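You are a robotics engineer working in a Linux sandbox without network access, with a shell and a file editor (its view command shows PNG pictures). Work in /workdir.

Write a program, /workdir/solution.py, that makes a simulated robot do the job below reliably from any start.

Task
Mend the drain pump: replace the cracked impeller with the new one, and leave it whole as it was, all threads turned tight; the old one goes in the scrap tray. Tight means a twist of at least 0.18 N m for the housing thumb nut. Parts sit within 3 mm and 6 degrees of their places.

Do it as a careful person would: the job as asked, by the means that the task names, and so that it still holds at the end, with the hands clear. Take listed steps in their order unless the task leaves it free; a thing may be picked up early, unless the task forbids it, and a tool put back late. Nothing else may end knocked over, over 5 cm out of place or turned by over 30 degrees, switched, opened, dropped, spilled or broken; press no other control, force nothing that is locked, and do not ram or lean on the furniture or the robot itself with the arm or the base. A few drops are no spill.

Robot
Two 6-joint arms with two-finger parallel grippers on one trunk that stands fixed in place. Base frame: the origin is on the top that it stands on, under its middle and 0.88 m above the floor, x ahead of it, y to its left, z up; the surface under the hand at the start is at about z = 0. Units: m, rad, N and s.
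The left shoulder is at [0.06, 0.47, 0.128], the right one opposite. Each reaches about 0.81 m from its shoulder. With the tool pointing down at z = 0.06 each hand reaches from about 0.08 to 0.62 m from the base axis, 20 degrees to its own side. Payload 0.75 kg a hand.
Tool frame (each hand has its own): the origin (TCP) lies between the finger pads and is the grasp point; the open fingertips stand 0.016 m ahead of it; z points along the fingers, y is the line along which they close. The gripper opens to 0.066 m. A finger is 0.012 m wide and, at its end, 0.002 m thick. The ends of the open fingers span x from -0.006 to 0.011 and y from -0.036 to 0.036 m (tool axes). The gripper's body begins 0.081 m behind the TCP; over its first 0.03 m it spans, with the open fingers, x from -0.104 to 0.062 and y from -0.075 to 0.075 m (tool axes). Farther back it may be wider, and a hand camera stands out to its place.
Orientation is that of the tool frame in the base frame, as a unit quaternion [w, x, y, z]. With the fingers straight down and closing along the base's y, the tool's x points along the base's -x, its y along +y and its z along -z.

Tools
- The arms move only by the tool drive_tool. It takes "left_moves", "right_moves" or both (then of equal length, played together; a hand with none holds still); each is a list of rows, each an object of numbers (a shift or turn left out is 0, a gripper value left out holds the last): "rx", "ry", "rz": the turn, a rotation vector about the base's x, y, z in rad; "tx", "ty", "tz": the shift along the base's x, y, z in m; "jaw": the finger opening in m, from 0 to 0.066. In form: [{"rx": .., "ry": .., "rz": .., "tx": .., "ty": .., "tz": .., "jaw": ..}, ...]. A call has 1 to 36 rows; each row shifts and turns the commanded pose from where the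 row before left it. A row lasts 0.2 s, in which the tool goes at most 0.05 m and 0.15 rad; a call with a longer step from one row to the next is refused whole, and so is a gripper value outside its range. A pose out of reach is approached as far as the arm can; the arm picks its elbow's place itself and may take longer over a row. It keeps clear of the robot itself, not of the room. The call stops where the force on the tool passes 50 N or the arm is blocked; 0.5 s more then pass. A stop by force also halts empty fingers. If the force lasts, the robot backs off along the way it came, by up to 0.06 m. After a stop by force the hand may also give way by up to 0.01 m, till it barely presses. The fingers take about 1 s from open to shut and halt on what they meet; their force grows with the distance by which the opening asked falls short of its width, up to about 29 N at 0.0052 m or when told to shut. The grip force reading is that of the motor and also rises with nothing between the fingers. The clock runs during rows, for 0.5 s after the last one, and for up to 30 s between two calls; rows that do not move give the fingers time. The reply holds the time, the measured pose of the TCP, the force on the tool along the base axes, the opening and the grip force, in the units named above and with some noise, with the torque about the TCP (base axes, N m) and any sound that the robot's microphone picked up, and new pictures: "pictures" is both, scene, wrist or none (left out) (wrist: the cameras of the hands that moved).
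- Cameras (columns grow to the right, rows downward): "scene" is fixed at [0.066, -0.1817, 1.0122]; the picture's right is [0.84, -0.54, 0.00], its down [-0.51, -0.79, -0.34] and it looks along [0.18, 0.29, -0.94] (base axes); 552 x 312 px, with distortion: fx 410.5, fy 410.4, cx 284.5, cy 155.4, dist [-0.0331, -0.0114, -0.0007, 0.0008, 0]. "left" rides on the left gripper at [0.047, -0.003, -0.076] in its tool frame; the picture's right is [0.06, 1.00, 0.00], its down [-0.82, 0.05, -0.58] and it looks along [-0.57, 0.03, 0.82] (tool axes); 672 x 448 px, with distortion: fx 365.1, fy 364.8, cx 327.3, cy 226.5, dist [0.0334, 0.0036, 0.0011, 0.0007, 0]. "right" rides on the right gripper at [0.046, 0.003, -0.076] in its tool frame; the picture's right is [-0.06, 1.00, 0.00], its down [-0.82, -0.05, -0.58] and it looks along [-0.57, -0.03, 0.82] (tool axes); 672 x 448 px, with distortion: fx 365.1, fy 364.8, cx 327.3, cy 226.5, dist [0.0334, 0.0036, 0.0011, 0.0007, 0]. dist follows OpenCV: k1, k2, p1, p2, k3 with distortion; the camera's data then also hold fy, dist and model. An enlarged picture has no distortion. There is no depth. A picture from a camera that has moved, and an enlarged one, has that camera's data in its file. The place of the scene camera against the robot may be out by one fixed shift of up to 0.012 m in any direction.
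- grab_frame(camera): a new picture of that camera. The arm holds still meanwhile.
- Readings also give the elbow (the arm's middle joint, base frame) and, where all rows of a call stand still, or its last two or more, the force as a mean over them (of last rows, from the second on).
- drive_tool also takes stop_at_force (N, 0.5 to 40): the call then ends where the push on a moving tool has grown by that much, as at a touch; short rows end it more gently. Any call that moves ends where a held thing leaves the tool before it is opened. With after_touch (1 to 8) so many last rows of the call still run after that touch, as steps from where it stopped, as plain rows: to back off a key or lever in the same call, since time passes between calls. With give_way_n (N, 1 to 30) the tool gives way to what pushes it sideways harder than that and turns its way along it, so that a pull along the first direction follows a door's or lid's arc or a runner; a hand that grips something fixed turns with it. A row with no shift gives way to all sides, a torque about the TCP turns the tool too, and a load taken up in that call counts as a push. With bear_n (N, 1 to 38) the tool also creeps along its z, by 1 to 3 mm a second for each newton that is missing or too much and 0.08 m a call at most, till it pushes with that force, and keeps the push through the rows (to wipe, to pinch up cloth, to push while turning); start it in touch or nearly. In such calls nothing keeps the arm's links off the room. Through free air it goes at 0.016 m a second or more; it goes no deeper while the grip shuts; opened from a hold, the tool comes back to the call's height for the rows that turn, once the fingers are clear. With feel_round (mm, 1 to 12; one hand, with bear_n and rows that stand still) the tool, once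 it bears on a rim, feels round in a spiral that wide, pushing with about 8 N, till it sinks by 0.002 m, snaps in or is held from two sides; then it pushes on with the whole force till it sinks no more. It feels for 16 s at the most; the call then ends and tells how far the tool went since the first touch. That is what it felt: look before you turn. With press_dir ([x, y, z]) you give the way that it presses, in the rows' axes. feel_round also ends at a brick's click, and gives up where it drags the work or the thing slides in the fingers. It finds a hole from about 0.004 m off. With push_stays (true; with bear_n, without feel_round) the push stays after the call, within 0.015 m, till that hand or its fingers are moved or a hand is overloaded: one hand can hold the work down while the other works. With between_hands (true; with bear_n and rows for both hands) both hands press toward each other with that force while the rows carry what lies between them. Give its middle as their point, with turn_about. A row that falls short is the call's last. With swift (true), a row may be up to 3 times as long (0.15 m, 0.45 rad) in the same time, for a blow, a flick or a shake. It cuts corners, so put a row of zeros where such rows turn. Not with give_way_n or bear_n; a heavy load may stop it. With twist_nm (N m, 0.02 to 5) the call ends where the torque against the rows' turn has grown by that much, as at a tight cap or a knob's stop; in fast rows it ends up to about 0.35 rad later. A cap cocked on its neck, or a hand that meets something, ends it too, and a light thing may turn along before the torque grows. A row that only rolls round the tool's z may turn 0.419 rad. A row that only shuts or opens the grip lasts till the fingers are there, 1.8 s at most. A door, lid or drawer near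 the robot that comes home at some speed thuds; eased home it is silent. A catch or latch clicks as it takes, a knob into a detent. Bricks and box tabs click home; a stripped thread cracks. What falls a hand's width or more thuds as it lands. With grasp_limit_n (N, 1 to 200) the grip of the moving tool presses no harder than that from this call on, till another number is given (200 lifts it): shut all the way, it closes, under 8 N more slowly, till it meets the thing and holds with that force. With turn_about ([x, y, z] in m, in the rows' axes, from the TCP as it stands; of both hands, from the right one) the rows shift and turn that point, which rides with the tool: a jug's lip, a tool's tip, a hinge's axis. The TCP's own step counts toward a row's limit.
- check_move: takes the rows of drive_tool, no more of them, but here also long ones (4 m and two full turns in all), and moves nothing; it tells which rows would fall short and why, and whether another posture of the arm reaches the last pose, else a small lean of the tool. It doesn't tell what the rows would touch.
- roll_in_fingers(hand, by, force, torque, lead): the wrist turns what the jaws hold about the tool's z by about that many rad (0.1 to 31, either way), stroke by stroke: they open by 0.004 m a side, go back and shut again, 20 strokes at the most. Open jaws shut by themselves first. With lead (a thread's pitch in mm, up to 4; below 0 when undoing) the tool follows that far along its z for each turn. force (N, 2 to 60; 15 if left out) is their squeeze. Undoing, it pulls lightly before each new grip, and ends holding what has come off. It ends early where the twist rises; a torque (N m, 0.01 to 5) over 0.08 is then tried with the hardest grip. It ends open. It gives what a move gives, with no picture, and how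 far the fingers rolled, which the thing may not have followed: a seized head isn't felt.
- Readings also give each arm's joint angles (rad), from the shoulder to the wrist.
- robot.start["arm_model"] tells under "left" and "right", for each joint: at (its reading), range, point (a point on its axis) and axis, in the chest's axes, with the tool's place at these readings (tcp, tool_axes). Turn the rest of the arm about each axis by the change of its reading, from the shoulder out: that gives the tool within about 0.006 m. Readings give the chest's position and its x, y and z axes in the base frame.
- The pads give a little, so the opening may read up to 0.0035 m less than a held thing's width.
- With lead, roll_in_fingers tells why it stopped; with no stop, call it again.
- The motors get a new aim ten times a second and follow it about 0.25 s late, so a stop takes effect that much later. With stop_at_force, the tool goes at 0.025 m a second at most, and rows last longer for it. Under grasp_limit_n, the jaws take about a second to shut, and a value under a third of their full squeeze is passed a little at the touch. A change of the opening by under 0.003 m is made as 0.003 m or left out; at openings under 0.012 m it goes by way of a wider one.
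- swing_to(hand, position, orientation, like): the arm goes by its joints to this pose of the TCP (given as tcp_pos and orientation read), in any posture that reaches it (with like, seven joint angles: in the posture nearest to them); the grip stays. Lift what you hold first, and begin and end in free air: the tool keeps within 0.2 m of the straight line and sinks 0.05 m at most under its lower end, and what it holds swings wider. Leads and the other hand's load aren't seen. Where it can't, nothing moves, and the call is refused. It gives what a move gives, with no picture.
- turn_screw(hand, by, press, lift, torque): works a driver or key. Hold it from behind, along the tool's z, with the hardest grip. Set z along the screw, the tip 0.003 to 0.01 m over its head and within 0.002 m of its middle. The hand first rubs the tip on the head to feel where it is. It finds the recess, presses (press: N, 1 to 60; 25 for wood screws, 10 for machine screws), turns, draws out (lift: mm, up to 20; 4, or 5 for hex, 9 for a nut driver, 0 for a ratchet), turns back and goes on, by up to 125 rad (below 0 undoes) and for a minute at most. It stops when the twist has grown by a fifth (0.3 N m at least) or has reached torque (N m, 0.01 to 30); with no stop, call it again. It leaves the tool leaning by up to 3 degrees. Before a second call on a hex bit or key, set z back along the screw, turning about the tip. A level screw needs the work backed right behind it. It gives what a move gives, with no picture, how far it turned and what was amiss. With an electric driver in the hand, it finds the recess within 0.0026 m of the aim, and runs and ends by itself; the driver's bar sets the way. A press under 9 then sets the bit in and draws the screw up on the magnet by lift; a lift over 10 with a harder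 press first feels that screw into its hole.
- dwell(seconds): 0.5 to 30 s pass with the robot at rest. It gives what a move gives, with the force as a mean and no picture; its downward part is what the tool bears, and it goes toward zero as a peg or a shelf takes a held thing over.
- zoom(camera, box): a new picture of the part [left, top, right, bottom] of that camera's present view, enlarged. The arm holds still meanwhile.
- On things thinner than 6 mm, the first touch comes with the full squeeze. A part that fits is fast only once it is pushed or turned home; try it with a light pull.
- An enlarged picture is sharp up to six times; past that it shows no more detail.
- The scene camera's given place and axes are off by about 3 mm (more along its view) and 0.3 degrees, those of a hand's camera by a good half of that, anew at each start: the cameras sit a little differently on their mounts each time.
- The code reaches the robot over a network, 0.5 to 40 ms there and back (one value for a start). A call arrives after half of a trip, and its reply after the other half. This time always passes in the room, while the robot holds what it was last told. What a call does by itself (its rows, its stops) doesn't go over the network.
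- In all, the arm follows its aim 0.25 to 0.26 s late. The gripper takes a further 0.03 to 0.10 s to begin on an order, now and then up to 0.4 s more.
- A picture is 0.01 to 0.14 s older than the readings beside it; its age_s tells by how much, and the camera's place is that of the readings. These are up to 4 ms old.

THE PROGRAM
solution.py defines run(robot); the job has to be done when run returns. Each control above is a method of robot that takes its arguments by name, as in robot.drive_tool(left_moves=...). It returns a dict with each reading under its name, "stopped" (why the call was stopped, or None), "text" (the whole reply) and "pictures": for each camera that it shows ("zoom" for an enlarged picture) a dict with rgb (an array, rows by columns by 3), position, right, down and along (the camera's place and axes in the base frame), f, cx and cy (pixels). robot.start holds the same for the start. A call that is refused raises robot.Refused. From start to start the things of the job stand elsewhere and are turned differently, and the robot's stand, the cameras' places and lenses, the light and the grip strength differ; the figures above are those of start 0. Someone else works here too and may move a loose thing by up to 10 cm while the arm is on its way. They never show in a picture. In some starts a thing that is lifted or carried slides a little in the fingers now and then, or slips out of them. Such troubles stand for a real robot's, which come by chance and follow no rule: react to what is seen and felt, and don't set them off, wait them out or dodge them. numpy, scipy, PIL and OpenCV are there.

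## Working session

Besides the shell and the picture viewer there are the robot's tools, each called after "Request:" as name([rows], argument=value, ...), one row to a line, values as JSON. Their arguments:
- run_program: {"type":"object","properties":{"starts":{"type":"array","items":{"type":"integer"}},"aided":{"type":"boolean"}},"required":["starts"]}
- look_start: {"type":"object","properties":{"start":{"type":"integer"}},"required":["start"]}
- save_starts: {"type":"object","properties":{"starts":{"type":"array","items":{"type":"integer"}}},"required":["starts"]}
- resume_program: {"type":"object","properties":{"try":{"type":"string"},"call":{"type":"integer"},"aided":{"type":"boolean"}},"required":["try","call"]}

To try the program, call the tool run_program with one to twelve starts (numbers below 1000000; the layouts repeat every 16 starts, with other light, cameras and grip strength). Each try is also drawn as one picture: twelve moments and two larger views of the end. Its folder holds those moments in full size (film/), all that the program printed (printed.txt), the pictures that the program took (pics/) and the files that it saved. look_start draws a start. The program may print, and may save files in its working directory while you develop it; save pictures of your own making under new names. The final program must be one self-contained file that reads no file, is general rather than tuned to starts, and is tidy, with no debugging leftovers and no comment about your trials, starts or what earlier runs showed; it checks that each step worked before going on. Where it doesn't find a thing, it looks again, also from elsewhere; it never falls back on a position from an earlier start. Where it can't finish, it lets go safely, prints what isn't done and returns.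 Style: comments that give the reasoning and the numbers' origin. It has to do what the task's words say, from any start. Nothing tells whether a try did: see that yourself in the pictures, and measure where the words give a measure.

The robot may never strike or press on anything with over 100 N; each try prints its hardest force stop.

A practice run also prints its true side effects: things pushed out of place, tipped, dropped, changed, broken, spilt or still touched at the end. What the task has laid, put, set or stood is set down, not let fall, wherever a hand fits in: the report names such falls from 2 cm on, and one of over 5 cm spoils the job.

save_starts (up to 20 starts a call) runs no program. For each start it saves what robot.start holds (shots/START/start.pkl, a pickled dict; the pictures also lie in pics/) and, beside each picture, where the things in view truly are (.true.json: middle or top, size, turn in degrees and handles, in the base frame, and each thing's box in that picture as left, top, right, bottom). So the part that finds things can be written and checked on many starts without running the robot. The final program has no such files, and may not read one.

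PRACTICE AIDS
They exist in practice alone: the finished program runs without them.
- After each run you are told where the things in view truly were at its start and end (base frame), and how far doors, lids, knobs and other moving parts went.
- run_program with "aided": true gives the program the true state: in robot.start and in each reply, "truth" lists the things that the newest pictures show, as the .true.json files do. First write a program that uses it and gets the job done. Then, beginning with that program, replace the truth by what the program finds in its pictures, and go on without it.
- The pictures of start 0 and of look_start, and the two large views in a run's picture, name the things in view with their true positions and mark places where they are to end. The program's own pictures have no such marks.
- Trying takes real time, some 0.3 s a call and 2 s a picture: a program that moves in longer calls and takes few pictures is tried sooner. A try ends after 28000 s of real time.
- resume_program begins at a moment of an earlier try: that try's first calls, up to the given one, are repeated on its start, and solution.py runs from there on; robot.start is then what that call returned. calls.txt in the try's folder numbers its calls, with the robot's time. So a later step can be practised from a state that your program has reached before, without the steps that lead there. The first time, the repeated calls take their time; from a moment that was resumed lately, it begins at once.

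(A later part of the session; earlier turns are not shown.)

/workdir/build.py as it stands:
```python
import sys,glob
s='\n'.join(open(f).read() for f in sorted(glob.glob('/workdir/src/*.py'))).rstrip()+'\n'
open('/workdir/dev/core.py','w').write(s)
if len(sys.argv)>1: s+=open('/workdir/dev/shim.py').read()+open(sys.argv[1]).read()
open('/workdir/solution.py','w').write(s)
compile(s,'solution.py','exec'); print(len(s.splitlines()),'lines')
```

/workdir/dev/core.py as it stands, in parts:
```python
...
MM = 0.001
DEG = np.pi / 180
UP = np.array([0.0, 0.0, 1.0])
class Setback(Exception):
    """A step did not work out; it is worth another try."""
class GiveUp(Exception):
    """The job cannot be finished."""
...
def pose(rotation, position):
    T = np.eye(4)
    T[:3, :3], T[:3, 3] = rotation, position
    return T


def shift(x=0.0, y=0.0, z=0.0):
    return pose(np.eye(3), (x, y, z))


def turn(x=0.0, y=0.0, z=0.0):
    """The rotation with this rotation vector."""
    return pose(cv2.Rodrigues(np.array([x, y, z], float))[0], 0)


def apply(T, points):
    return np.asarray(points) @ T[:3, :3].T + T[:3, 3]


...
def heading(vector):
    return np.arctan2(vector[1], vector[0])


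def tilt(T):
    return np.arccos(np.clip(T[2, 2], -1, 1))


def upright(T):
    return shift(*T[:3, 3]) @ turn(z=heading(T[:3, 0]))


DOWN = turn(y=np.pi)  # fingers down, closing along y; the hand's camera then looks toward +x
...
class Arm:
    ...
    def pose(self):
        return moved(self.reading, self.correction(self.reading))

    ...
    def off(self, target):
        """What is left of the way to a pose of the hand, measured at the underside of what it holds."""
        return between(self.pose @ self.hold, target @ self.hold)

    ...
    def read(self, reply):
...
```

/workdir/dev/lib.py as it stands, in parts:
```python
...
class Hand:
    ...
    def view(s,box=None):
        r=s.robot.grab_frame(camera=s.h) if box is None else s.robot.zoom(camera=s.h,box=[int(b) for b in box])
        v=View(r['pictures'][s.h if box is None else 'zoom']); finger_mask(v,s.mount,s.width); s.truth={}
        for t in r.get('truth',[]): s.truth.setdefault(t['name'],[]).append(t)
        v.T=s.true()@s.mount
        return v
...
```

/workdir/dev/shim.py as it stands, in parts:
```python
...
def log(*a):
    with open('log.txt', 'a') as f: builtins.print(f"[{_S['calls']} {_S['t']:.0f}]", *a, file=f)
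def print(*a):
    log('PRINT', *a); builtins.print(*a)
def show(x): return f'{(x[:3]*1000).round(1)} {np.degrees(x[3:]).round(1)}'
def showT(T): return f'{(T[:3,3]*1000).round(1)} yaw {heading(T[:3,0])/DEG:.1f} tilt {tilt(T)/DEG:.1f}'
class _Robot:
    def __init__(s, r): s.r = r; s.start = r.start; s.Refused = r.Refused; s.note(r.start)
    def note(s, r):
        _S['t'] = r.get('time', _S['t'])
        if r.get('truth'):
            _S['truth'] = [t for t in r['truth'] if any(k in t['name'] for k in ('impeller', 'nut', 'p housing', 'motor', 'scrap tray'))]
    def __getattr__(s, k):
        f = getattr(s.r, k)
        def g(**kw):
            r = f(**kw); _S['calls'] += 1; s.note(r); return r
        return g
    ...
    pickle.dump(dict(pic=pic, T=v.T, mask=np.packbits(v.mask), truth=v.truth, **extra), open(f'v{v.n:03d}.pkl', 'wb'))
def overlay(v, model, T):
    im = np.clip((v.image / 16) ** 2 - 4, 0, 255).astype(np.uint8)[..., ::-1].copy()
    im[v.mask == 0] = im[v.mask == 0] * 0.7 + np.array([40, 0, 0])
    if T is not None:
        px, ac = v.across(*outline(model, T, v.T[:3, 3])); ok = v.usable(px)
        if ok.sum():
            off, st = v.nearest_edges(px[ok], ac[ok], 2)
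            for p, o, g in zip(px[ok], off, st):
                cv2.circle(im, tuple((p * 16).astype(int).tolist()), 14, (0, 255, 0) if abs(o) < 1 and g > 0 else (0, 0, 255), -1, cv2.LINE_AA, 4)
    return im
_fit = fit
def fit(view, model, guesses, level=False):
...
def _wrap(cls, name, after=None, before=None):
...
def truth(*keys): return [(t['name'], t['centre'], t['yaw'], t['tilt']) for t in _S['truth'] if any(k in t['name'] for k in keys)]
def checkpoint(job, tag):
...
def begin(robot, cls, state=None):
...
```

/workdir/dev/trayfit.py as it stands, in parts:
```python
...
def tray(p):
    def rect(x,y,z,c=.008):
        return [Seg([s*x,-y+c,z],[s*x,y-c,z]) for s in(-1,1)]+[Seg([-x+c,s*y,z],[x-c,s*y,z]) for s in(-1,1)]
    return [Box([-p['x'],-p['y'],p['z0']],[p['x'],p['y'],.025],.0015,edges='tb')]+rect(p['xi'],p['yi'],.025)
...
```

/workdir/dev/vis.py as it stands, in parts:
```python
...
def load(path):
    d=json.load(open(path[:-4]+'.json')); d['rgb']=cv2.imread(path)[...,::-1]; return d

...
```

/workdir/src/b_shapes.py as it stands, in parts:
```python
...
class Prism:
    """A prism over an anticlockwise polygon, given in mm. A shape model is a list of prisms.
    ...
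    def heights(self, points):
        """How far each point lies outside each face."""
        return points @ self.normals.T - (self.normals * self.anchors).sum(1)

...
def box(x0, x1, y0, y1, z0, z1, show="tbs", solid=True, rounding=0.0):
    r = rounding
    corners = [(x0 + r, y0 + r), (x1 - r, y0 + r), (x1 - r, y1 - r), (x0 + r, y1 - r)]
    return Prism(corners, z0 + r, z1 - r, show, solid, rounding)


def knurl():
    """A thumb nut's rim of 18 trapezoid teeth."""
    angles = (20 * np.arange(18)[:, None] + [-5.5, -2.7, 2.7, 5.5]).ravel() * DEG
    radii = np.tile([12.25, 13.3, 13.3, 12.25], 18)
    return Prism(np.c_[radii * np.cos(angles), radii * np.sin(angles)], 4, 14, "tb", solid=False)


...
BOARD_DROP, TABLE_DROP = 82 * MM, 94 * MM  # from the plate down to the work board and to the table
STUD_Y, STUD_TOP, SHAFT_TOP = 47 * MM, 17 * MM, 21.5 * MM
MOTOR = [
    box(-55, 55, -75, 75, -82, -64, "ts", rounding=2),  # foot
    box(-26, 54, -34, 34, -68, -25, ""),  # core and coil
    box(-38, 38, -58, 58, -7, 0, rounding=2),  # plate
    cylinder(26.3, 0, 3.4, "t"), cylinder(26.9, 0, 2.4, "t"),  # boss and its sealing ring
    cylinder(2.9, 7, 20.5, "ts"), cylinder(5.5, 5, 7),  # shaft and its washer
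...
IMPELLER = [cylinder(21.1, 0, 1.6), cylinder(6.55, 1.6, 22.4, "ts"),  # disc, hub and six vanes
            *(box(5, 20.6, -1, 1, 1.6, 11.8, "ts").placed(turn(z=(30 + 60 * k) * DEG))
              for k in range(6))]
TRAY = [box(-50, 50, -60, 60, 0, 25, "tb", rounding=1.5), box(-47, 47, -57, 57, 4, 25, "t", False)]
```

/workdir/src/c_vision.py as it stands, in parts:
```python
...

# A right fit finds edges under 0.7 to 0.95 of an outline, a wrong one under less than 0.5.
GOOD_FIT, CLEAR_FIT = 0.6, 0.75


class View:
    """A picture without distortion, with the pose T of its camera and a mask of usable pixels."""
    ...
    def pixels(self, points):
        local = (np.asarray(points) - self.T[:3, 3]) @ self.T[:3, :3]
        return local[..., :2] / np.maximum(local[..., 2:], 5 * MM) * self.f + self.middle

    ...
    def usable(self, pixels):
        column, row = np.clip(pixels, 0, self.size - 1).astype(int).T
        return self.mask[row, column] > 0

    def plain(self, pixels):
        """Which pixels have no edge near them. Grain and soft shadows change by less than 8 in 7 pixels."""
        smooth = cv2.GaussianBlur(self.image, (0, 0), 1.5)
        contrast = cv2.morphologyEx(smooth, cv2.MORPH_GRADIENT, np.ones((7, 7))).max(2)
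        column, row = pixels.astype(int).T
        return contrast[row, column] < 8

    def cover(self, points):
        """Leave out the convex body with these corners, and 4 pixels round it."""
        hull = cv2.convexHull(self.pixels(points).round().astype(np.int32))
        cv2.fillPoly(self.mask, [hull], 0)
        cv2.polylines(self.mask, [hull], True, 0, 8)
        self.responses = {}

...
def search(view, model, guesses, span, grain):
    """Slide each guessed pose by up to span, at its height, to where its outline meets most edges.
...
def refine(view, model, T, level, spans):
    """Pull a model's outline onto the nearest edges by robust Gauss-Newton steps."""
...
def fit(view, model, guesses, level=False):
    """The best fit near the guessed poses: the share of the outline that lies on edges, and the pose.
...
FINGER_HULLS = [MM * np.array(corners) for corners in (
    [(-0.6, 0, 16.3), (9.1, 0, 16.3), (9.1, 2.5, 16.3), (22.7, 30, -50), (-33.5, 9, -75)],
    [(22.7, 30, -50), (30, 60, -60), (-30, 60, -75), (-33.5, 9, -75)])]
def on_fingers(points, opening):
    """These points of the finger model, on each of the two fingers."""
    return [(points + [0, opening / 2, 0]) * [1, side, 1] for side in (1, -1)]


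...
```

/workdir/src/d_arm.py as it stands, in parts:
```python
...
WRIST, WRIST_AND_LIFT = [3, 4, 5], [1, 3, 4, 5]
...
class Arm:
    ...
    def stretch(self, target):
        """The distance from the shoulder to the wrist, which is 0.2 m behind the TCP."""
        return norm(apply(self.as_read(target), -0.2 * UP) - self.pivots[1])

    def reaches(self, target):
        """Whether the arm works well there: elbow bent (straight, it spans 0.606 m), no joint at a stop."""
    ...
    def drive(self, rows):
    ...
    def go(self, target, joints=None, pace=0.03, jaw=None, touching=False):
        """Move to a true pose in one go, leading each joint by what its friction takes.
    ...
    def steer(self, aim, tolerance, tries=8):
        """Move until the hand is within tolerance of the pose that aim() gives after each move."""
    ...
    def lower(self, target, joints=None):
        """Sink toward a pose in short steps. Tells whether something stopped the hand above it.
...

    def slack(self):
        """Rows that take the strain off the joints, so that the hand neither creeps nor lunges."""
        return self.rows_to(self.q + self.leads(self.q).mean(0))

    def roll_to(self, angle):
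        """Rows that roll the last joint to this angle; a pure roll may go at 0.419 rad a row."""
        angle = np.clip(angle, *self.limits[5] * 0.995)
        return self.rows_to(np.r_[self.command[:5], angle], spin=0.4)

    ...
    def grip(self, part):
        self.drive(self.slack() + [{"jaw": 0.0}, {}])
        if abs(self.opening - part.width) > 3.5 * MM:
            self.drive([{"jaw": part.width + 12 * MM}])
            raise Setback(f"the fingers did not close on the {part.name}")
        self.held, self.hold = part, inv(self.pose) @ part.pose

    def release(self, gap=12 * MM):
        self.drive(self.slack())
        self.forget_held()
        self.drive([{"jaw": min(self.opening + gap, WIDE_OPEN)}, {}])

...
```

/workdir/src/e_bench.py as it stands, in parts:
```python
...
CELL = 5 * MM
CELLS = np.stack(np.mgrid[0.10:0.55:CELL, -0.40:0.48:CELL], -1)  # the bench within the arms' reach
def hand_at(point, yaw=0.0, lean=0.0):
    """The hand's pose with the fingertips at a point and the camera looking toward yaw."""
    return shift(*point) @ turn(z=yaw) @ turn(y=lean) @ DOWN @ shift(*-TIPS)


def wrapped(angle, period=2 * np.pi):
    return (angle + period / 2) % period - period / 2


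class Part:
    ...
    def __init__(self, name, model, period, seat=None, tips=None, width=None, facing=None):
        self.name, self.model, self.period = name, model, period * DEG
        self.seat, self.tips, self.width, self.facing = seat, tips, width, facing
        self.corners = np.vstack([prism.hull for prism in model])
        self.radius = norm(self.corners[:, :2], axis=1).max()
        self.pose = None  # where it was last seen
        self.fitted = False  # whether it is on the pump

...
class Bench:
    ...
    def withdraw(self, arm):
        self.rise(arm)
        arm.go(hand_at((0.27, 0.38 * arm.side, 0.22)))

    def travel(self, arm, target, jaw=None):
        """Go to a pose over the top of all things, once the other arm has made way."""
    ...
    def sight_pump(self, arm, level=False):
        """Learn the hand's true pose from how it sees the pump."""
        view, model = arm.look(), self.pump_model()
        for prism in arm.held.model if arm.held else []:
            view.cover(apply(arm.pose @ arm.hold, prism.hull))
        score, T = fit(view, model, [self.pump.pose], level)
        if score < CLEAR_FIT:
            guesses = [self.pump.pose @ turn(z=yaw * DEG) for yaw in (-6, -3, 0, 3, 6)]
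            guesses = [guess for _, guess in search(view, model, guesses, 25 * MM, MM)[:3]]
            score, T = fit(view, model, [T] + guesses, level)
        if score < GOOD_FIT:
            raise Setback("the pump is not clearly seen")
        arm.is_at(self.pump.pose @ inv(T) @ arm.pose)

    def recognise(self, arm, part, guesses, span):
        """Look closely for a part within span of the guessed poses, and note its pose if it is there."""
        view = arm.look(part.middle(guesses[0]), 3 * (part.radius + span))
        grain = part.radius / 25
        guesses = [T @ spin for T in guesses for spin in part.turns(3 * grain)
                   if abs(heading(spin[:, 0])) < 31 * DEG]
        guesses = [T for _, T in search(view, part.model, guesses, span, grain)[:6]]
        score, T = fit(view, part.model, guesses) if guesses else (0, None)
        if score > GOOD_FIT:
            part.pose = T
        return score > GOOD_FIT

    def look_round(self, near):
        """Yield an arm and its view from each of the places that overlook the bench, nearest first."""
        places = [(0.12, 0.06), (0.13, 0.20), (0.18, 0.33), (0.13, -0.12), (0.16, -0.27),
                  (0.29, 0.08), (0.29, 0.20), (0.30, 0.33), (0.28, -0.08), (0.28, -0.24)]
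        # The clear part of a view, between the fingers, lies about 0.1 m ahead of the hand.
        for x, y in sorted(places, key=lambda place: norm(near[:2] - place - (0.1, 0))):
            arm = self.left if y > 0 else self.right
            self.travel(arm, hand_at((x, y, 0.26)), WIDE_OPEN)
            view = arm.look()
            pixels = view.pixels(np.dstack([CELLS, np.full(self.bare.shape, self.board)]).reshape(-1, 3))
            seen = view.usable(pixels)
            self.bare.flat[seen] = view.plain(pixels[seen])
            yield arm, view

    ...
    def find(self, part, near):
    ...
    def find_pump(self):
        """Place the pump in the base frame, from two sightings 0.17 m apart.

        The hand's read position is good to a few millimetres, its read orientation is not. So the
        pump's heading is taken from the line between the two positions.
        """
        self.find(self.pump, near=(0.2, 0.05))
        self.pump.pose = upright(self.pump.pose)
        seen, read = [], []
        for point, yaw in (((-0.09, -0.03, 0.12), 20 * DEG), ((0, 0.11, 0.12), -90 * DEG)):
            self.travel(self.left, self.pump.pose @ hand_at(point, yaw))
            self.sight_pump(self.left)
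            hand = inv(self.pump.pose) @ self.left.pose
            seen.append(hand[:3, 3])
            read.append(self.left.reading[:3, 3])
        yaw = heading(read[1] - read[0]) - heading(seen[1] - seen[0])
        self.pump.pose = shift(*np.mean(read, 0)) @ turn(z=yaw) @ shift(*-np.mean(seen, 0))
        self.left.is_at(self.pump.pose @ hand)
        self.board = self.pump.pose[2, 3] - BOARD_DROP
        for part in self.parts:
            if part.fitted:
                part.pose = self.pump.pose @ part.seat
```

View /tmp/m.png

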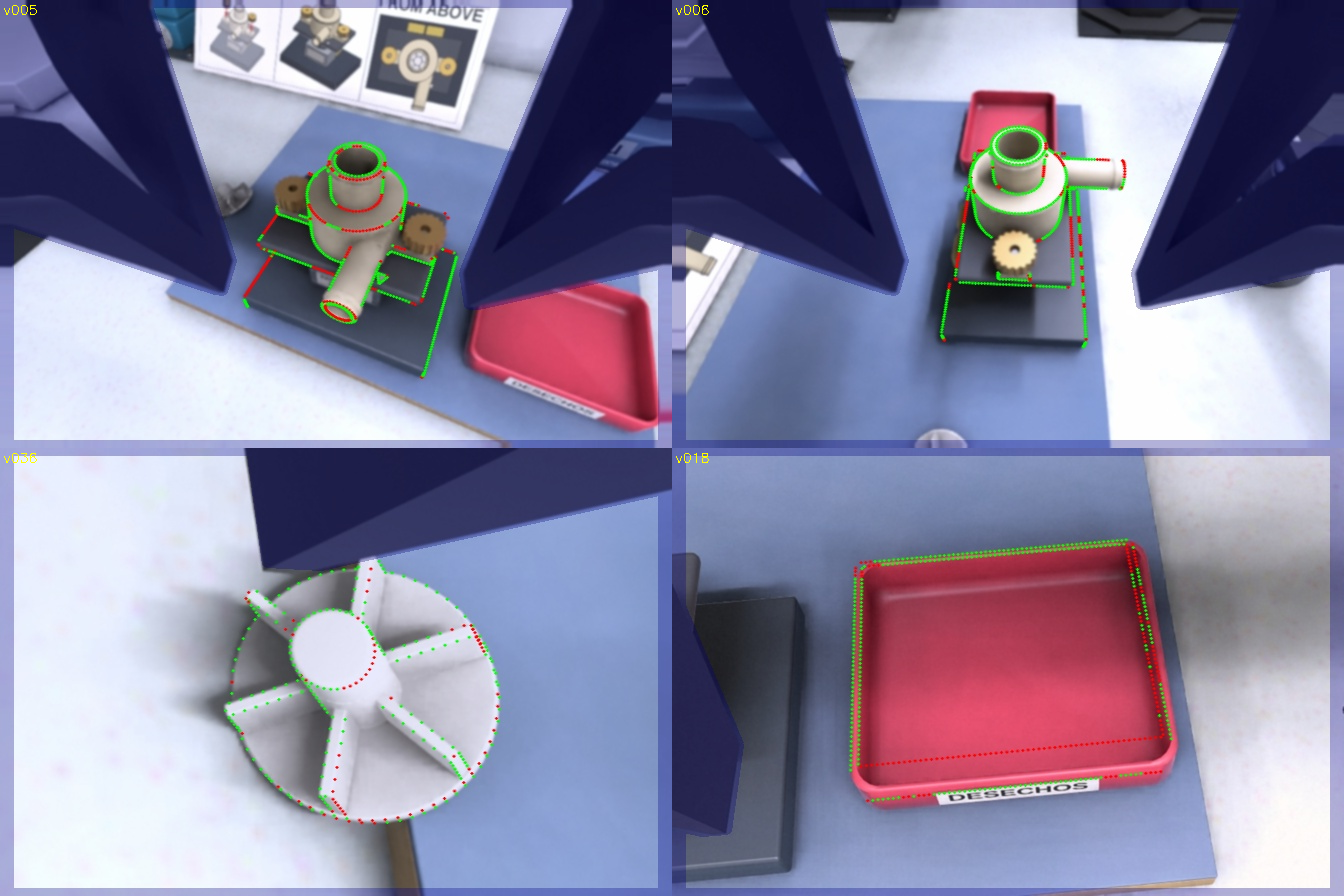

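View /tmp/b.png

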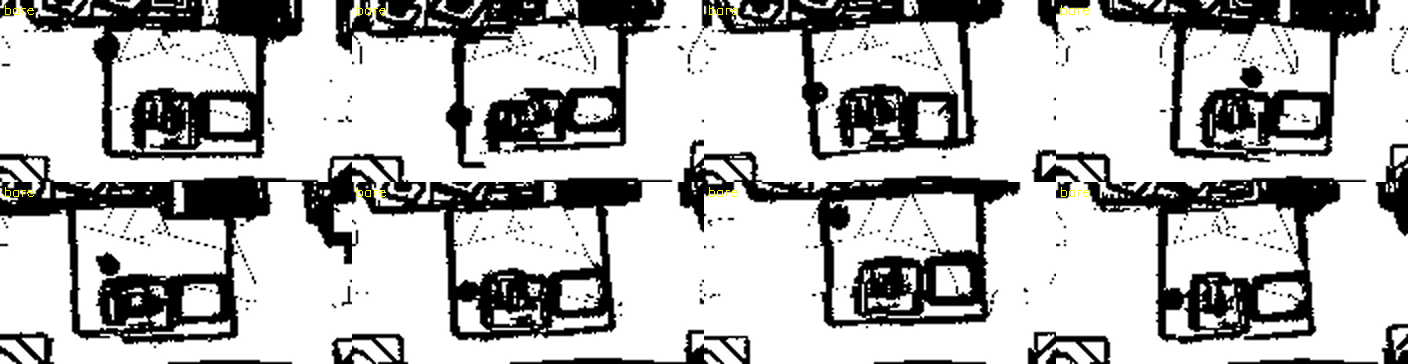

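```bash
cd /workdir; cat > ed.py <<'E'
def sub(f,a,b,n=1):
    p='/workdir/'+(f if '/' in f else 'src/'+f); s=open(p).read()
    assert s.count(a)>=1 and (n==0 or s.count(a)==n),(f,s.count(a),a[:80])
    open(p,'w').write(s.replace(a,b))
def block(f,start,end,new):
    p='/workdir/'+(f if '/' in f else 'src/'+f); s=open(p).read()
    assert s.count(start)==1,(f,s.count(start),start)
    i=s.index(start); j=s.index(end,i+1) if end else len(s)
    open(p,'w').write(s[:i]+new+s[j:])
E
python3 - <<'E'
from ed import *
block('c_vision.py','    def plain(self, pixels):','    def cover(','''    def plain(self, pixels):
        """For each pixel, whether all round it is in view, and whether no edge runs there.

        Grain and soft shadows change a picture by less than 10 within 7 pixels.
        """
        smooth = cv2.GaussianBlur(self.image, (0, 0), 1.5)
        contrast = cv2.morphologyEx(smooth, cv2.MORPH_GRADIENT, np.ones((7, 7))).max(2)
        column, row = np.clip(pixels, 0, self.size - 1).astype(int).transpose(2, 0, 1)
        return cv2.erode(self.mask, np.ones((15, 15)))[row, column] > 0, contrast[row, column] < 10

''')
sub('c_vision.py','''# A right fit finds edges under 0.7 to 0.95 of an outline, a wrong one under less than 0.5.
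GOOD_FIT, CLEAR_FIT = 0.6, 0.75
''','''GOOD_FIT = 0.52  # a right fit finds edges under 0.65 to 0.95 of an outline, a wrong one under 0.4
''')
sub('e_bench.py','''            pixels = view.pixels(np.dstack([CELLS, np.full(self.bare.shape, self.board)]).reshape(-1, 3))
            seen = view.usable(pixels)
            self.bare.flat[seen] = view.plain(pixels[seen])
''','''            seen, plain = view.plain(view.pixels(np.insert(CELLS, 2, self.board, axis=2)))
            self.bare[seen] = plain[seen]
''')
block('e_bench.py','        score, T = fit(view, model, [self.pump.pose], level)','        if score < GOOD_FIT','''        guesses = [self.pump.pose @ turn(z=yaw * DEG) for yaw in range(-6, 7, 2)]
        guesses = [T for _, T in search(view, model, guesses, 25 * MM, MM)[:2]]
        score, T = fit(view, model, [self.pump.pose] + guesses, level)
''')
sub('e_bench.py','''        self.board = self.pump.pose[2, 3] - BOARD_DROP
''','''        self.board = self.pump.pose[2, 3] - BOARD_DROP
        self.travel(self.right, self.pump.pose @ hand_at((-0.02, -0.12, 0.12), 80 * DEG))
        self.sight_pump(self.right)
''')
sub('b_shapes.py','''TRAY = [box(-50, 50, -60, 60, 0, 25, "tb", rounding=1.5), box(-47, 47, -57, 57, 4, 25, "t", False)]''',
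'''TRAY = [Prism(rounded(50, 60, 9), 0, 24.5, "t"), Prism(rounded(47, 57, 6), 4, 24.5, "t", False),
        Prism(rounded(48, 58, 7), 2, 20, "b", False, rounding=2)]''')
sub('b_shapes.py','''def knurl():''','''def rounded(x, y, radius):
    """The corners of a rectangle that reaches to x and y each way and is rounded off."""
    angles = np.arange(11.25, 360, 22.5) * DEG
    circle = np.c_[np.cos(angles), np.sin(angles)]
    return radius * circle + np.sign(circle) * (x - radius, y - radius)


def knurl():''')
E
python3 build.py
cat > dev/off.py <<'E'
import sys; sys.path.insert(0,'/workdir/dev')
exec(open('/workdir/dev/core.py').read())
import pickle,glob,time,re
_src=open('/workdir/dev/shim.py').read()
exec(_src[_src.index('def overlay'):_src.index('_fit = fit')]); exec(_src[_src.index('def show('):_src.index('class _Robot')])
np.set_printoptions(suppress=True,linewidth=200,precision=3)
def lv(run,n=None):
    f=run if n is None else glob.glob(f'/workdir/runs/{run}/v{n:03d}.pkl')[0]
    d=pickle.load(open(f,'rb')); p=dict(d['pic']); p['rgb']=cv2.imdecode(p['rgb'],-1)
    v=View(p); v.T=d['T']; v.mask=np.unpackbits(d['mask'])[:v.mask.size].reshape(v.mask.shape); v.d=d; v.rgb=p['rgb']; v.file=f
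    return v
def views(pat,name,lo=0):
    for f in sorted(glob.glob(f'/workdir/runs/{pat}/v*.pkl')):
        d=pickle.load(open(f,'rb'))
        if d.get('name')==name and d['score']>lo: yield lv(f)
def tune(vs,make,x0,steps,rounds=2):
    x=list(x0); Ts=[v.d['fitT'] for v in vs]
    def ev(x):
        m=make(*x); r=[refine(v,m(v) if callable(m) else m,T,False,(4,3,2,2)) for v,T in zip(vs,Ts)]; return np.mean([a for a,_ in r]),[T for _,T in r]
    best,Ts=ev(x); print('start',best)
    for _ in range(rounds):
        for i,s in enumerate(steps):
            for d in (s,-s):
                while s:
                    y=list(x); y[i]=round(y[i]+d,3); sc,T=ev(y)
                    if sc<=best+1e-4: break
                    x,best,Ts=y,sc,T
        print(x,best)
    return x,Ts
E
cat > /tmp/t2.py <<'E'
exec(open('/workdir/dev/off.py').read())
vs=list(views('020*','tray'))
for i,v in enumerate(vs):
    g=[shift(z=z)@v.d['guesses'][0] for z in(-.015,0,.015)]
    g=[T for _,T in search(v,TRAY,[T@turn(z=a*DEG) for T in g for a in(-3,0,3)],.02,.002)[:6]]
    sc,T=fit(v,TRAY,g); v.d['fitT']=T; print(round(sc,2),showT(T),[t['centre'] for t in v.d['truth'] if 'tray' in t['name']])
def mk(x,y,r,w,h,b,rb): return [Prism(rounded(x,y,r),0,h,'t'),Prism(rounded(x-w,y-w,r-w),4,h,'t',False),Prism(rounded(x-b,y-b,r-2),rb,20,'b',False,rounding=rb)]
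x,Ts=tune(vs,mk,[50,60,9,3,24.5,2,2],[0,.3,1,.3,.5,.5,.5])
for i,(v,T) in enumerate(zip(vs,Ts)): cv2.imwrite(f'/tmp/o{i}.jpg',overlay(v,mk(*x),T))
E
python3 /tmp/t2.py; python3 mont.py /tmp/m.png 4 .55 flip /tmp/o[0-7].jpg
```

```text
874 lines
0.8 [ 255.  -100.9    8.7] yaw 0.5 tilt 1.9 [[0.265, -0.105, 0.024]]
0.73 [ 278.6 -114.2   17.8] yaw 1.4 tilt 3.4 [[0.251, -0.106, 0.022]]
0.76 [248.8 -96.9   4.7] yaw 88.0 tilt 1.1 [[0.248, -0.093, 0.016]]
0.78 [ 266.2 -124.6   11.7] yaw -1.3 tilt 1.0 [[0.252, -0.13, 0.021]]
0.83 [281.7 -20.3 -10.2] yaw 2.9 tilt 1.6 [[0.275, -0.028, 0.017]]
0.74 [282.5 -86.8   1.2] yaw 5.2 tilt 3.2 [[0.274, -0.089, 0.02]]
0.79 [ 299.9 -142.7   16.9] yaw 2.8 tilt 2.0 [[0.297, -0.158, 0.024]]
0.79 [270.6 -72.6   8. ] yaw 6.3 tilt 0.8 [[0.268, -0.093, 0.017]]
start 0.7775078225100824
[50, 60.3, 10, 2.7, 25.0, 3.0, 2] 0.8427347979423591
[50, 60.3, 10, 2.7, 25.0, 3.0, 2] 0.8427347979423591
```

View /tmp/m.png

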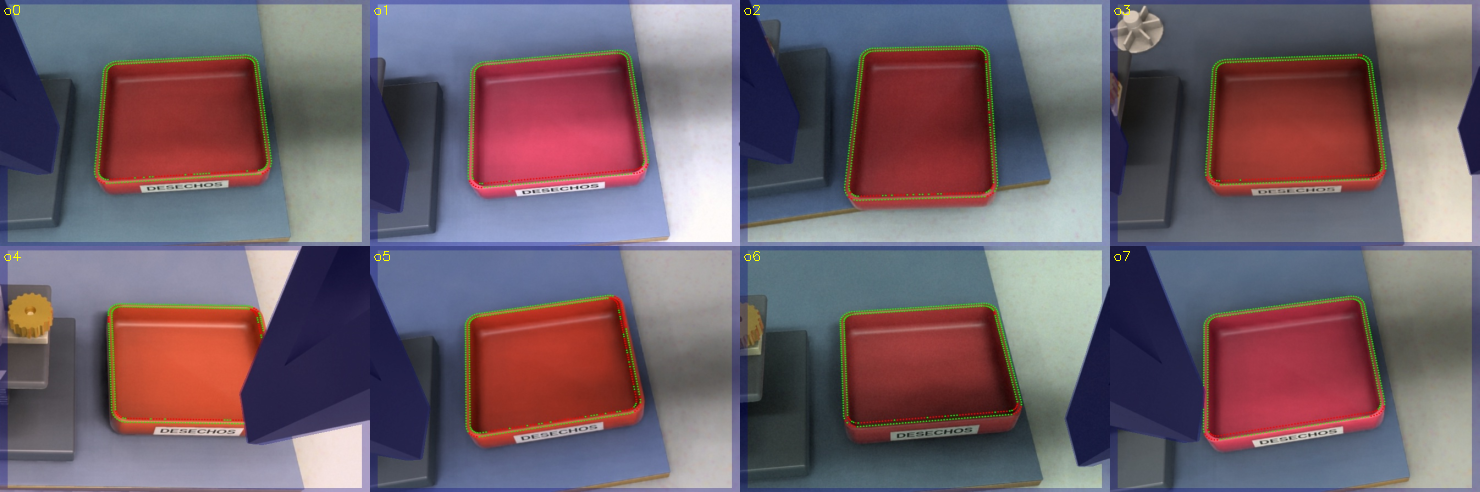

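```bash
cd /workdir; python3 - <<'E'
from ed import *
block('b_shapes.py','TRAY = [',None,'''TRAY = [Prism(rounded(50, 60, 10), 23, 25, "t"), Prism(rounded(47.3, 57.3, 7.3), 4, 25, "t", False),
        Prism(rounded(47.5, 57.5, 8), 2, 20, "b", False, rounding=2)]
''')
sub('d_arm.py','''    def slack(self):''','''    def pull(self, limit):
        """Raise the hand by 25 mm, off any pin. Give up where it trails its aim by limit (1 mm is 1 N)."""
        start = self.pose
        for rise in np.arange(6 * MM, 25 * MM + limit, 6 * MM):
            self.go(shift(z=rise) @ start, pace=4 * MM, touching=True)
            risen = self.pose[2, 3] - start[2, 3]
            if risen > 22 * MM:
                return True
            if rise - risen > limit:
                break
        self.go(start, touching=True)
        return False

    def slack(self):''')
E
cat > src/f_job.py <<'E'
# ------------------------------------------------------------------------------------------ job

# Points all over the lower side of a hand, in the tool frame: half open fingers, camera and body.
HAND = np.vstack([
    *(np.linspace(finger[0], finger[3:], 8).reshape(-1, 3) for hull in FINGER_HULLS
      for finger in on_fingers(hull, 0.04)),
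    *on_fingers(FINGER_HULLS[1], 0.04),
    *(np.mgrid[x0:x1:20, -y:y + 1:25, z:z + 1].reshape(3, -1).T * MM
      for x0, x1, y, z in ((30, 71, 25, -66), (-100, 61, 75, -81)))])
TIGHT = 0.32  # N m: well over the 0.18 asked for, and under the 0.45 at which the fingers slip


class Repair(Bench):
    """The steps of the job. Each checks its result, and raises Setback if it has to be done again."""

    # Choosing how to hold a part

    def effort(self, arm, part, hand):
        """How awkward a pose of the hand is: far out, turned far, or close to other things."""
        room = min(min(prism.heights(apply(inv(thing.pose) @ hand, HAND)).max(1).min()
                       for prism in (MOTOR if thing is self.pump else thing.model) if prism.solid)
                   for thing in (self.pump, self.tray, *self.parts) if thing is not part and not thing.fitted
                   or thing is self.housing is not part)
        outward = heading(hand[:3, 3] - arm.pivots[1])
        return (10 * max(arm.stretch(hand) - 0.48, 0) + 0.2 * abs(wrapped(heading(-hand[:, 0]) - outward))
                + 100 * max(0.02 - room, 0))

    def plan(self, part, goals):
        """The best arm to take a part to one of these poses, with the hand's pose at either end."""
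        def best_hand(arm, lean, places):
            hands = []
            for T in places:
                if self.on_pump(part, T):
                    hand = self.pump_hand(arm, part, T, lean)
                    hands.append((10 * max(arm.stretch(hand) - 0.48, 0), hand, T))
                else:
                    spread = 180 if part.period < np.pi else 20
                    for yaw in range(-spread, spread + 1, 20):
                        hand = T @ hand_at((0, 0, part.tips), yaw * DEG, lean)
                        hands.append((self.effort(arm, part, hand), hand, T))
            return next((entry for entry in sorted(hands, key=lambda entry: entry[0])
                         if arm.reaches(entry[1]) and arm.reaches(shift(z=0.04) @ entry[1])),
                        (np.inf, None, None))

        plans = []
        for arm, lean in itertools.product(self.arms, np.array([0, -15, 15, -30, 30]) * DEG):
            (cost, grasp, _), (more, hand, goal) = (best_hand(arm, lean, p) for p in ([part.pose], goals))
            plans.append((cost + more + 2 * abs(lean), arm, grasp, hand, goal))
        cost, *plan = min(plans, key=lambda entry: entry[0])
        if cost == np.inf:
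            raise GiveUp(f"no hand can carry the {part.name} from where it is")
        return plan

    def on_pump(self, part, T):
        """Whether a part at this pose is on its pin, high or low."""
        local = inv(self.pump.pose @ part.seat) @ T
        return norm(local[:2, 3]) < 5 * MM and abs(local[2, 3]) < 20 * MM

    def pump_hand(self, arm, part, T, lean=0.0):
        facing = -arm.side * 90 * DEG if part.facing is None else part.facing
        return hand_at(T[:3, 3] + part.tips * UP, heading(self.pump.pose[:, 0]) + facing, lean)

    def free_spots(self, part):
        """Poses at which a part can be put aside, with bare, even bench all round it."""
        side = -1 if part is self.nuts[1] else 1
        best = apply(self.pump.pose, (0.06, side * 0.24, 0))
        for count, _ in enumerate(self.look_round(best)):
            room = cv2.distanceTransform(np.pad(self.bare, 1).astype(np.uint8), cv2.DIST_L2, 5)[1:-1, 1:-1] * CELL
            for thing in (self.pump, self.tray, *self.parts):
                room = np.minimum(room, norm(CELLS - thing.pose[:2, 3], axis=2) - thing.radius)
            spare = room - part.radius
            merit = np.minimum(spare, 0.04) - 0.3 * norm(CELLS - best[:2], axis=2)
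            spots = []
            for spot in CELLS[spare > 5 * MM][np.argsort(-merit[spare > 5 * MM])]:
                if len(spots) < 3 and all(norm(spot - other) > 0.05 for other in spots):
                    spots.append(spot)
            if count > 0 and spots:
                return [pose(self.pump.pose[:3, :3], (*spot, self.board)) for spot in spots]
        raise GiveUp(f"there is no room to put the {part.name} aside")

    # Handling

    def track(self, arm, part):
        """Where a loose part is now. It is taken to stand level unless it clearly does not."""
        if not self.recognise(arm, part, [part.pose], 12 * MM):
            part.lost = True
            raise Setback(f"the {part.name} is not where it was")
        return part.pose

    def approach(self, arm, part, grasp):
        """Bring the open fingers round a part, steering by sight."""
        lever = grasp[:3, 3] - apply(part.pose, part.tips * UP)

        def aim(back):
            if part.fitted:
                self.sight_pump(arm)
            else:
                self.track(arm, part)
            return pose(grasp[:3, :3], apply(part.pose, part.tips * UP) + lever) @ shift(z=-back)

        self.travel(arm, grasp @ shift(z=-0.05), part.width + 18 * MM)
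        arm.steer(lambda: aim(0.025), 2 * MM)
        arm.steer(lambda: aim(0), 0.7 * MM)

    def sight_held(self, arm):
        """Measure how the part sits in the fingers."""
        part = arm.held
        if not self.recognise(arm, part, [arm.pose @ arm.hold], 4 * MM):
            raise Setback(f"the {part.name} is not clearly seen in the fingers")
        arm.hold = inv(arm.pose) @ part.pose

    def pick_up(self, part, goals):
        if part.lost:
            self.find(part, part.pose[:3, 3])
        arm, grasp, hand, goal = self.plan(part, goals)
        self.approach(arm, part, grasp)
        arm.grip(part)
        if not arm.pull(30 * MM if part.model is IMPELLER else 10 * MM):
            arm.release()
            raise Setback(f"the {part.name} does not come off")
        part.fitted = False
        return arm, hand, goal

    def set_down(self, arm, hand):
        """Set the held part down by touch: it may meet the tray's floor, the board or the table."""
        self.travel(arm, shift(z=20 * MM) @ hand)
        if not arm.lower(shift(z=-30 * MM) @ hand):
            raise Setback(f"the {arm.held.name} meets no ground")
        arm.release()
        arm.go(arm.pose @ shift(z=-0.05))

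    def put_aside(self, part):
        arm, hand, _ = self.pick_up(part, self.free_spots(part))
        self.set_down(arm, hand)
        self.track(arm, part)

    def scrap(self, part):
        self.find(self.tray, self.tray.pose[:3, 3])
        arm, hand, _ = self.pick_up(part, [upright(self.tray.pose) @ shift(z=4 * MM)])
        self.set_down(arm, hand)
        self.track(arm, part)

    def put_on(self, part):
        """Lower a part over its pin, or pins, until it rests."""
        seat = self.pump.pose @ part.seat
        arm, hand, _ = self.pick_up(part, [seat])
        pin = (SHAFT_TOP if part is self.new else STUD_TOP) - part.seat[2, 3]
        self.sight_held(arm)
        yaw = heading((inv(seat) @ hand @ arm.hold)[:, 0])
        seat = seat @ turn(z=yaw - wrapped(yaw, part.period))

        def over(height, x=0.0, y=0.0):
            return shift(x, y, height) @ seat @ inv(arm.hold)

        def aim(*place):
            if part is not self.housing:
                self.sight_pump(arm)
            return over(*place)

        if part is self.housing:
            self.travel(arm, over(0.045, 0, 0.1))
            self.sight_pump(arm)
            arm.go(over(0.040, 0.018))
            self.sight_pump(arm, level=True)
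        else:
            self.travel(arm, over(pin + 25 * MM))
            arm.steer(lambda: aim(pin + 12 * MM), 2 * MM)
        for x, y in [(0, 0)] * 2 + [(r * np.cos(a), r * np.sin(a)) for r, n in ((1.1 * MM, 6), (2.2 * MM, 10))
                                    for a in np.arange(n) * 2 * np.pi / n]:
            self.sight_held(arm)
            arm.steer(lambda: aim(pin + 2.5 * MM, x, y), 0.35 * MM)
            arm.lower(over(-4 * MM, x, y), WRIST_AND_LIFT)
            if arm.off(over(pin - 2 * MM))[2] > 0:
                break
            arm.go(over(pin + 4 * MM), WRIST_AND_LIFT, touching=True)
        else:
            raise Setback(f"the {part.name} does not go on")
        if part is self.new:
            for depth in np.arange(8, 40, 4) * MM:
                arm.go(over(-depth), touching=True)
                if "snap" in arm.sounds or arm.push > 38:
                    break
        arm.release()
        part.fitted, part.pose = True, upright(part.pose)
        arm.go(arm.pose @ shift(z=-0.03))
        gap = self.gap(arm, part)
        if gap > (7.5 * MM if part in self.nuts else 0.8 * MM):
            raise Setback(f"the {part.name} stands {gap / MM:.1f} mm over its seat")

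    def gap(self, arm, part):
        """Measure how high a part on the pump stands over its seat."""
        part.fitted = part is not self.housing
        self.sight_pump(arm)
        part.fitted = True
        seat = self.pump.pose @ part.seat
        if not self.recognise(arm, part, [pose(part.pose[:3, :3], (*seat[:2, 3], part.pose[2, 3]))], 4 * MM):
            raise Setback(f"the {part.name} is not seen on the pump")
        gap = part.pose[2, 3] - seat[2, 3]
        part.pose = upright(pose(part.pose[:3, :3], seat[:3, 3] + gap * UP))
        return gap

    # Turning the nuts

    def reach_nut(self, nut):
        """Bring the fingers of the nearer hand round a nut on its stud."""
        arm = min(self.arms, key=lambda arm: arm.stretch(self.pump_hand(arm, nut, nut.pose))
                  - 0.06 * arm.side * np.sign(nut.seat[1, 3]))
        self.approach(arm, nut, self.pump_hand(arm, nut, nut.pose))
        return arm

    def strokes(self, arm, nut, way, jaw, count):
        """Turn a nut by some strokes of the wrist; way is 1 to undo it, -1 to do it up."""
        def aim():
            self.sight_pump(arm)
            return self.pump.pose @ hand_at((0, nut.seat[1, 3], 15.5 * MM), nut.facing) @ shift(x=MM)

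        arm.steer(aim, 0.8 * MM)
        rows, middle = arm.slack(), arm.command[5]
        swing = 21 * DEG * way * np.sign(arm.axes[5, 2])
        for _ in range(count):
            rows += arm.roll_to(middle - swing) + [{"jaw": jaw}] + arm.roll_to(middle + swing)
            rows += [{}, {"jaw": nut.width + 8 * MM}]
        arm.drive(rows + arm.roll_to(middle))

    def unscrew(self, nut):
        arm = self.reach_nut(nut)
        gaps = [self.gap(arm, nut)]
        while len(gaps) < 3 or gaps[-1] - gaps[-3] > 0.5 * MM:
            self.strokes(arm, nut, 1, 19 * MM, 8)
            gaps.append(self.gap(arm, nut))
        if gaps[-1] < 4.5 * MM:
            raise Setback(f"the {nut.name} does not come loose")

    def tighten(self, nut):
        arm = self.reach_nut(nut)
        for _ in range(20):
            gap = self.gap(arm, nut)
            if gap < 0.9 * MM:
                break
            self.strokes(arm, nut, -1, 22.2 * MM, int(np.clip((gap / MM - 0.5) * 8, 1, 8)))
        else:
            raise Setback(f"the {nut.name} does not run down its thread")
        way = -np.sign(arm.axes[5, 2])
        middle = arm.command[5]
        for _ in range(14):
            arm.drive(arm.roll_to(middle - way * 20 * DEG) + [{"jaw": 19 * MM}])
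            out = []
            for angle in range(-15, 21, 5):
                arm.drive(arm.roll_to(middle + way * angle * DEG) + [{}, {}, {}])
                out.append((round(float(arm.twist), 2), round(float(way * (arm.command[5] - arm.q[5]) / DEG), 1)))
            print(out)
            arm.drive(arm.slack() + [{"jaw": nut.width + 8 * MM}])
            if out[-1][0] > 0.4:
                break
        arm.drive(arm.roll_to(middle))
        self.gap(arm, nut)
E
sed -i 's/        self.fitted = False  # whether it is on the pump/        self.fitted = self.lost = False  # whether it is on the pump; whether it has left its pose/; s/            part.pose = T$/            part.pose, part.lost = T, False/' src/e_bench.py
cat >> dev/shim.py <<'E'
_wrap(Repair, 'gap', after=lambda s, r, pre, arm, part: log('## gap', part.name, round(r/MM, 2), truth(part.name[-7:])))
_wrap(Repair, 'plan', after=lambda s, r, pre, part, *a: log('## plan', part.name, r[0].name, *[f'{(T[:3,3]*1000).round()} yaw {heading(-T[:,0])/DEG:.0f} lean {180-tilt(T)/DEG:.0f} |' for T in r[1:3]]))
_wrap(Repair, 'sight_held', after=lambda s, r, pre, arm: log('## hold', arm.held.name, showT(DOWN@arm.hold)))
_wrap(Arm, 'lower', after=lambda s, r, pre, target, *a, **k: log('## lower', r, show(s.off(target)), s.push))
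_wrap(Arm, 'grip', after=lambda s, r, pre, part: log('## grip', part.name, s.opening))
E
cat > dev/t_all.py <<'E'
STATE=None; FROM=0
def run(robot):
    job = begin(robot, Repair, STATE)
    try:
        if not STATE:
            job.find_pump(); log('## pump', showT(job.pump.pose), truth('motor'))
            job.find(job.tray, job.pump.pose[:2,3]+(0,-.2)); log('## tray', showT(job.tray.pose), truth('tray'))
            job.find(job.new, job.pump.pose[:2,3]+(.05,.15)); log('## new', showT(job.new.pose), truth('new'))
        a,b=job.nuts
        steps=[(job.unscrew,a),(job.put_aside,a),(job.unscrew,b),(job.put_aside,b),(job.put_aside,job.housing),(job.scrap,job.old),(job.put_on,job.new),(job.put_on,job.housing),(job.put_on,a),(job.tighten,a),(job.put_on,b),(job.tighten,b)]
        for i,(f,p) in enumerate(steps):
            if i>=FROM:
                checkpoint(job,f'{i} {f.__name__} {p.name}')
                for k in range(3):
                    try: f(p); break
                    except Setback as e:
                        log('## SETBACK',e)
                        if job.busy.held or k==2: raise
        job.withdraw(job.busy)
    except Exception: log(traceback.format_exc())
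E
python3 build.py dev/t_all.py
```

```text
1256 lines
```

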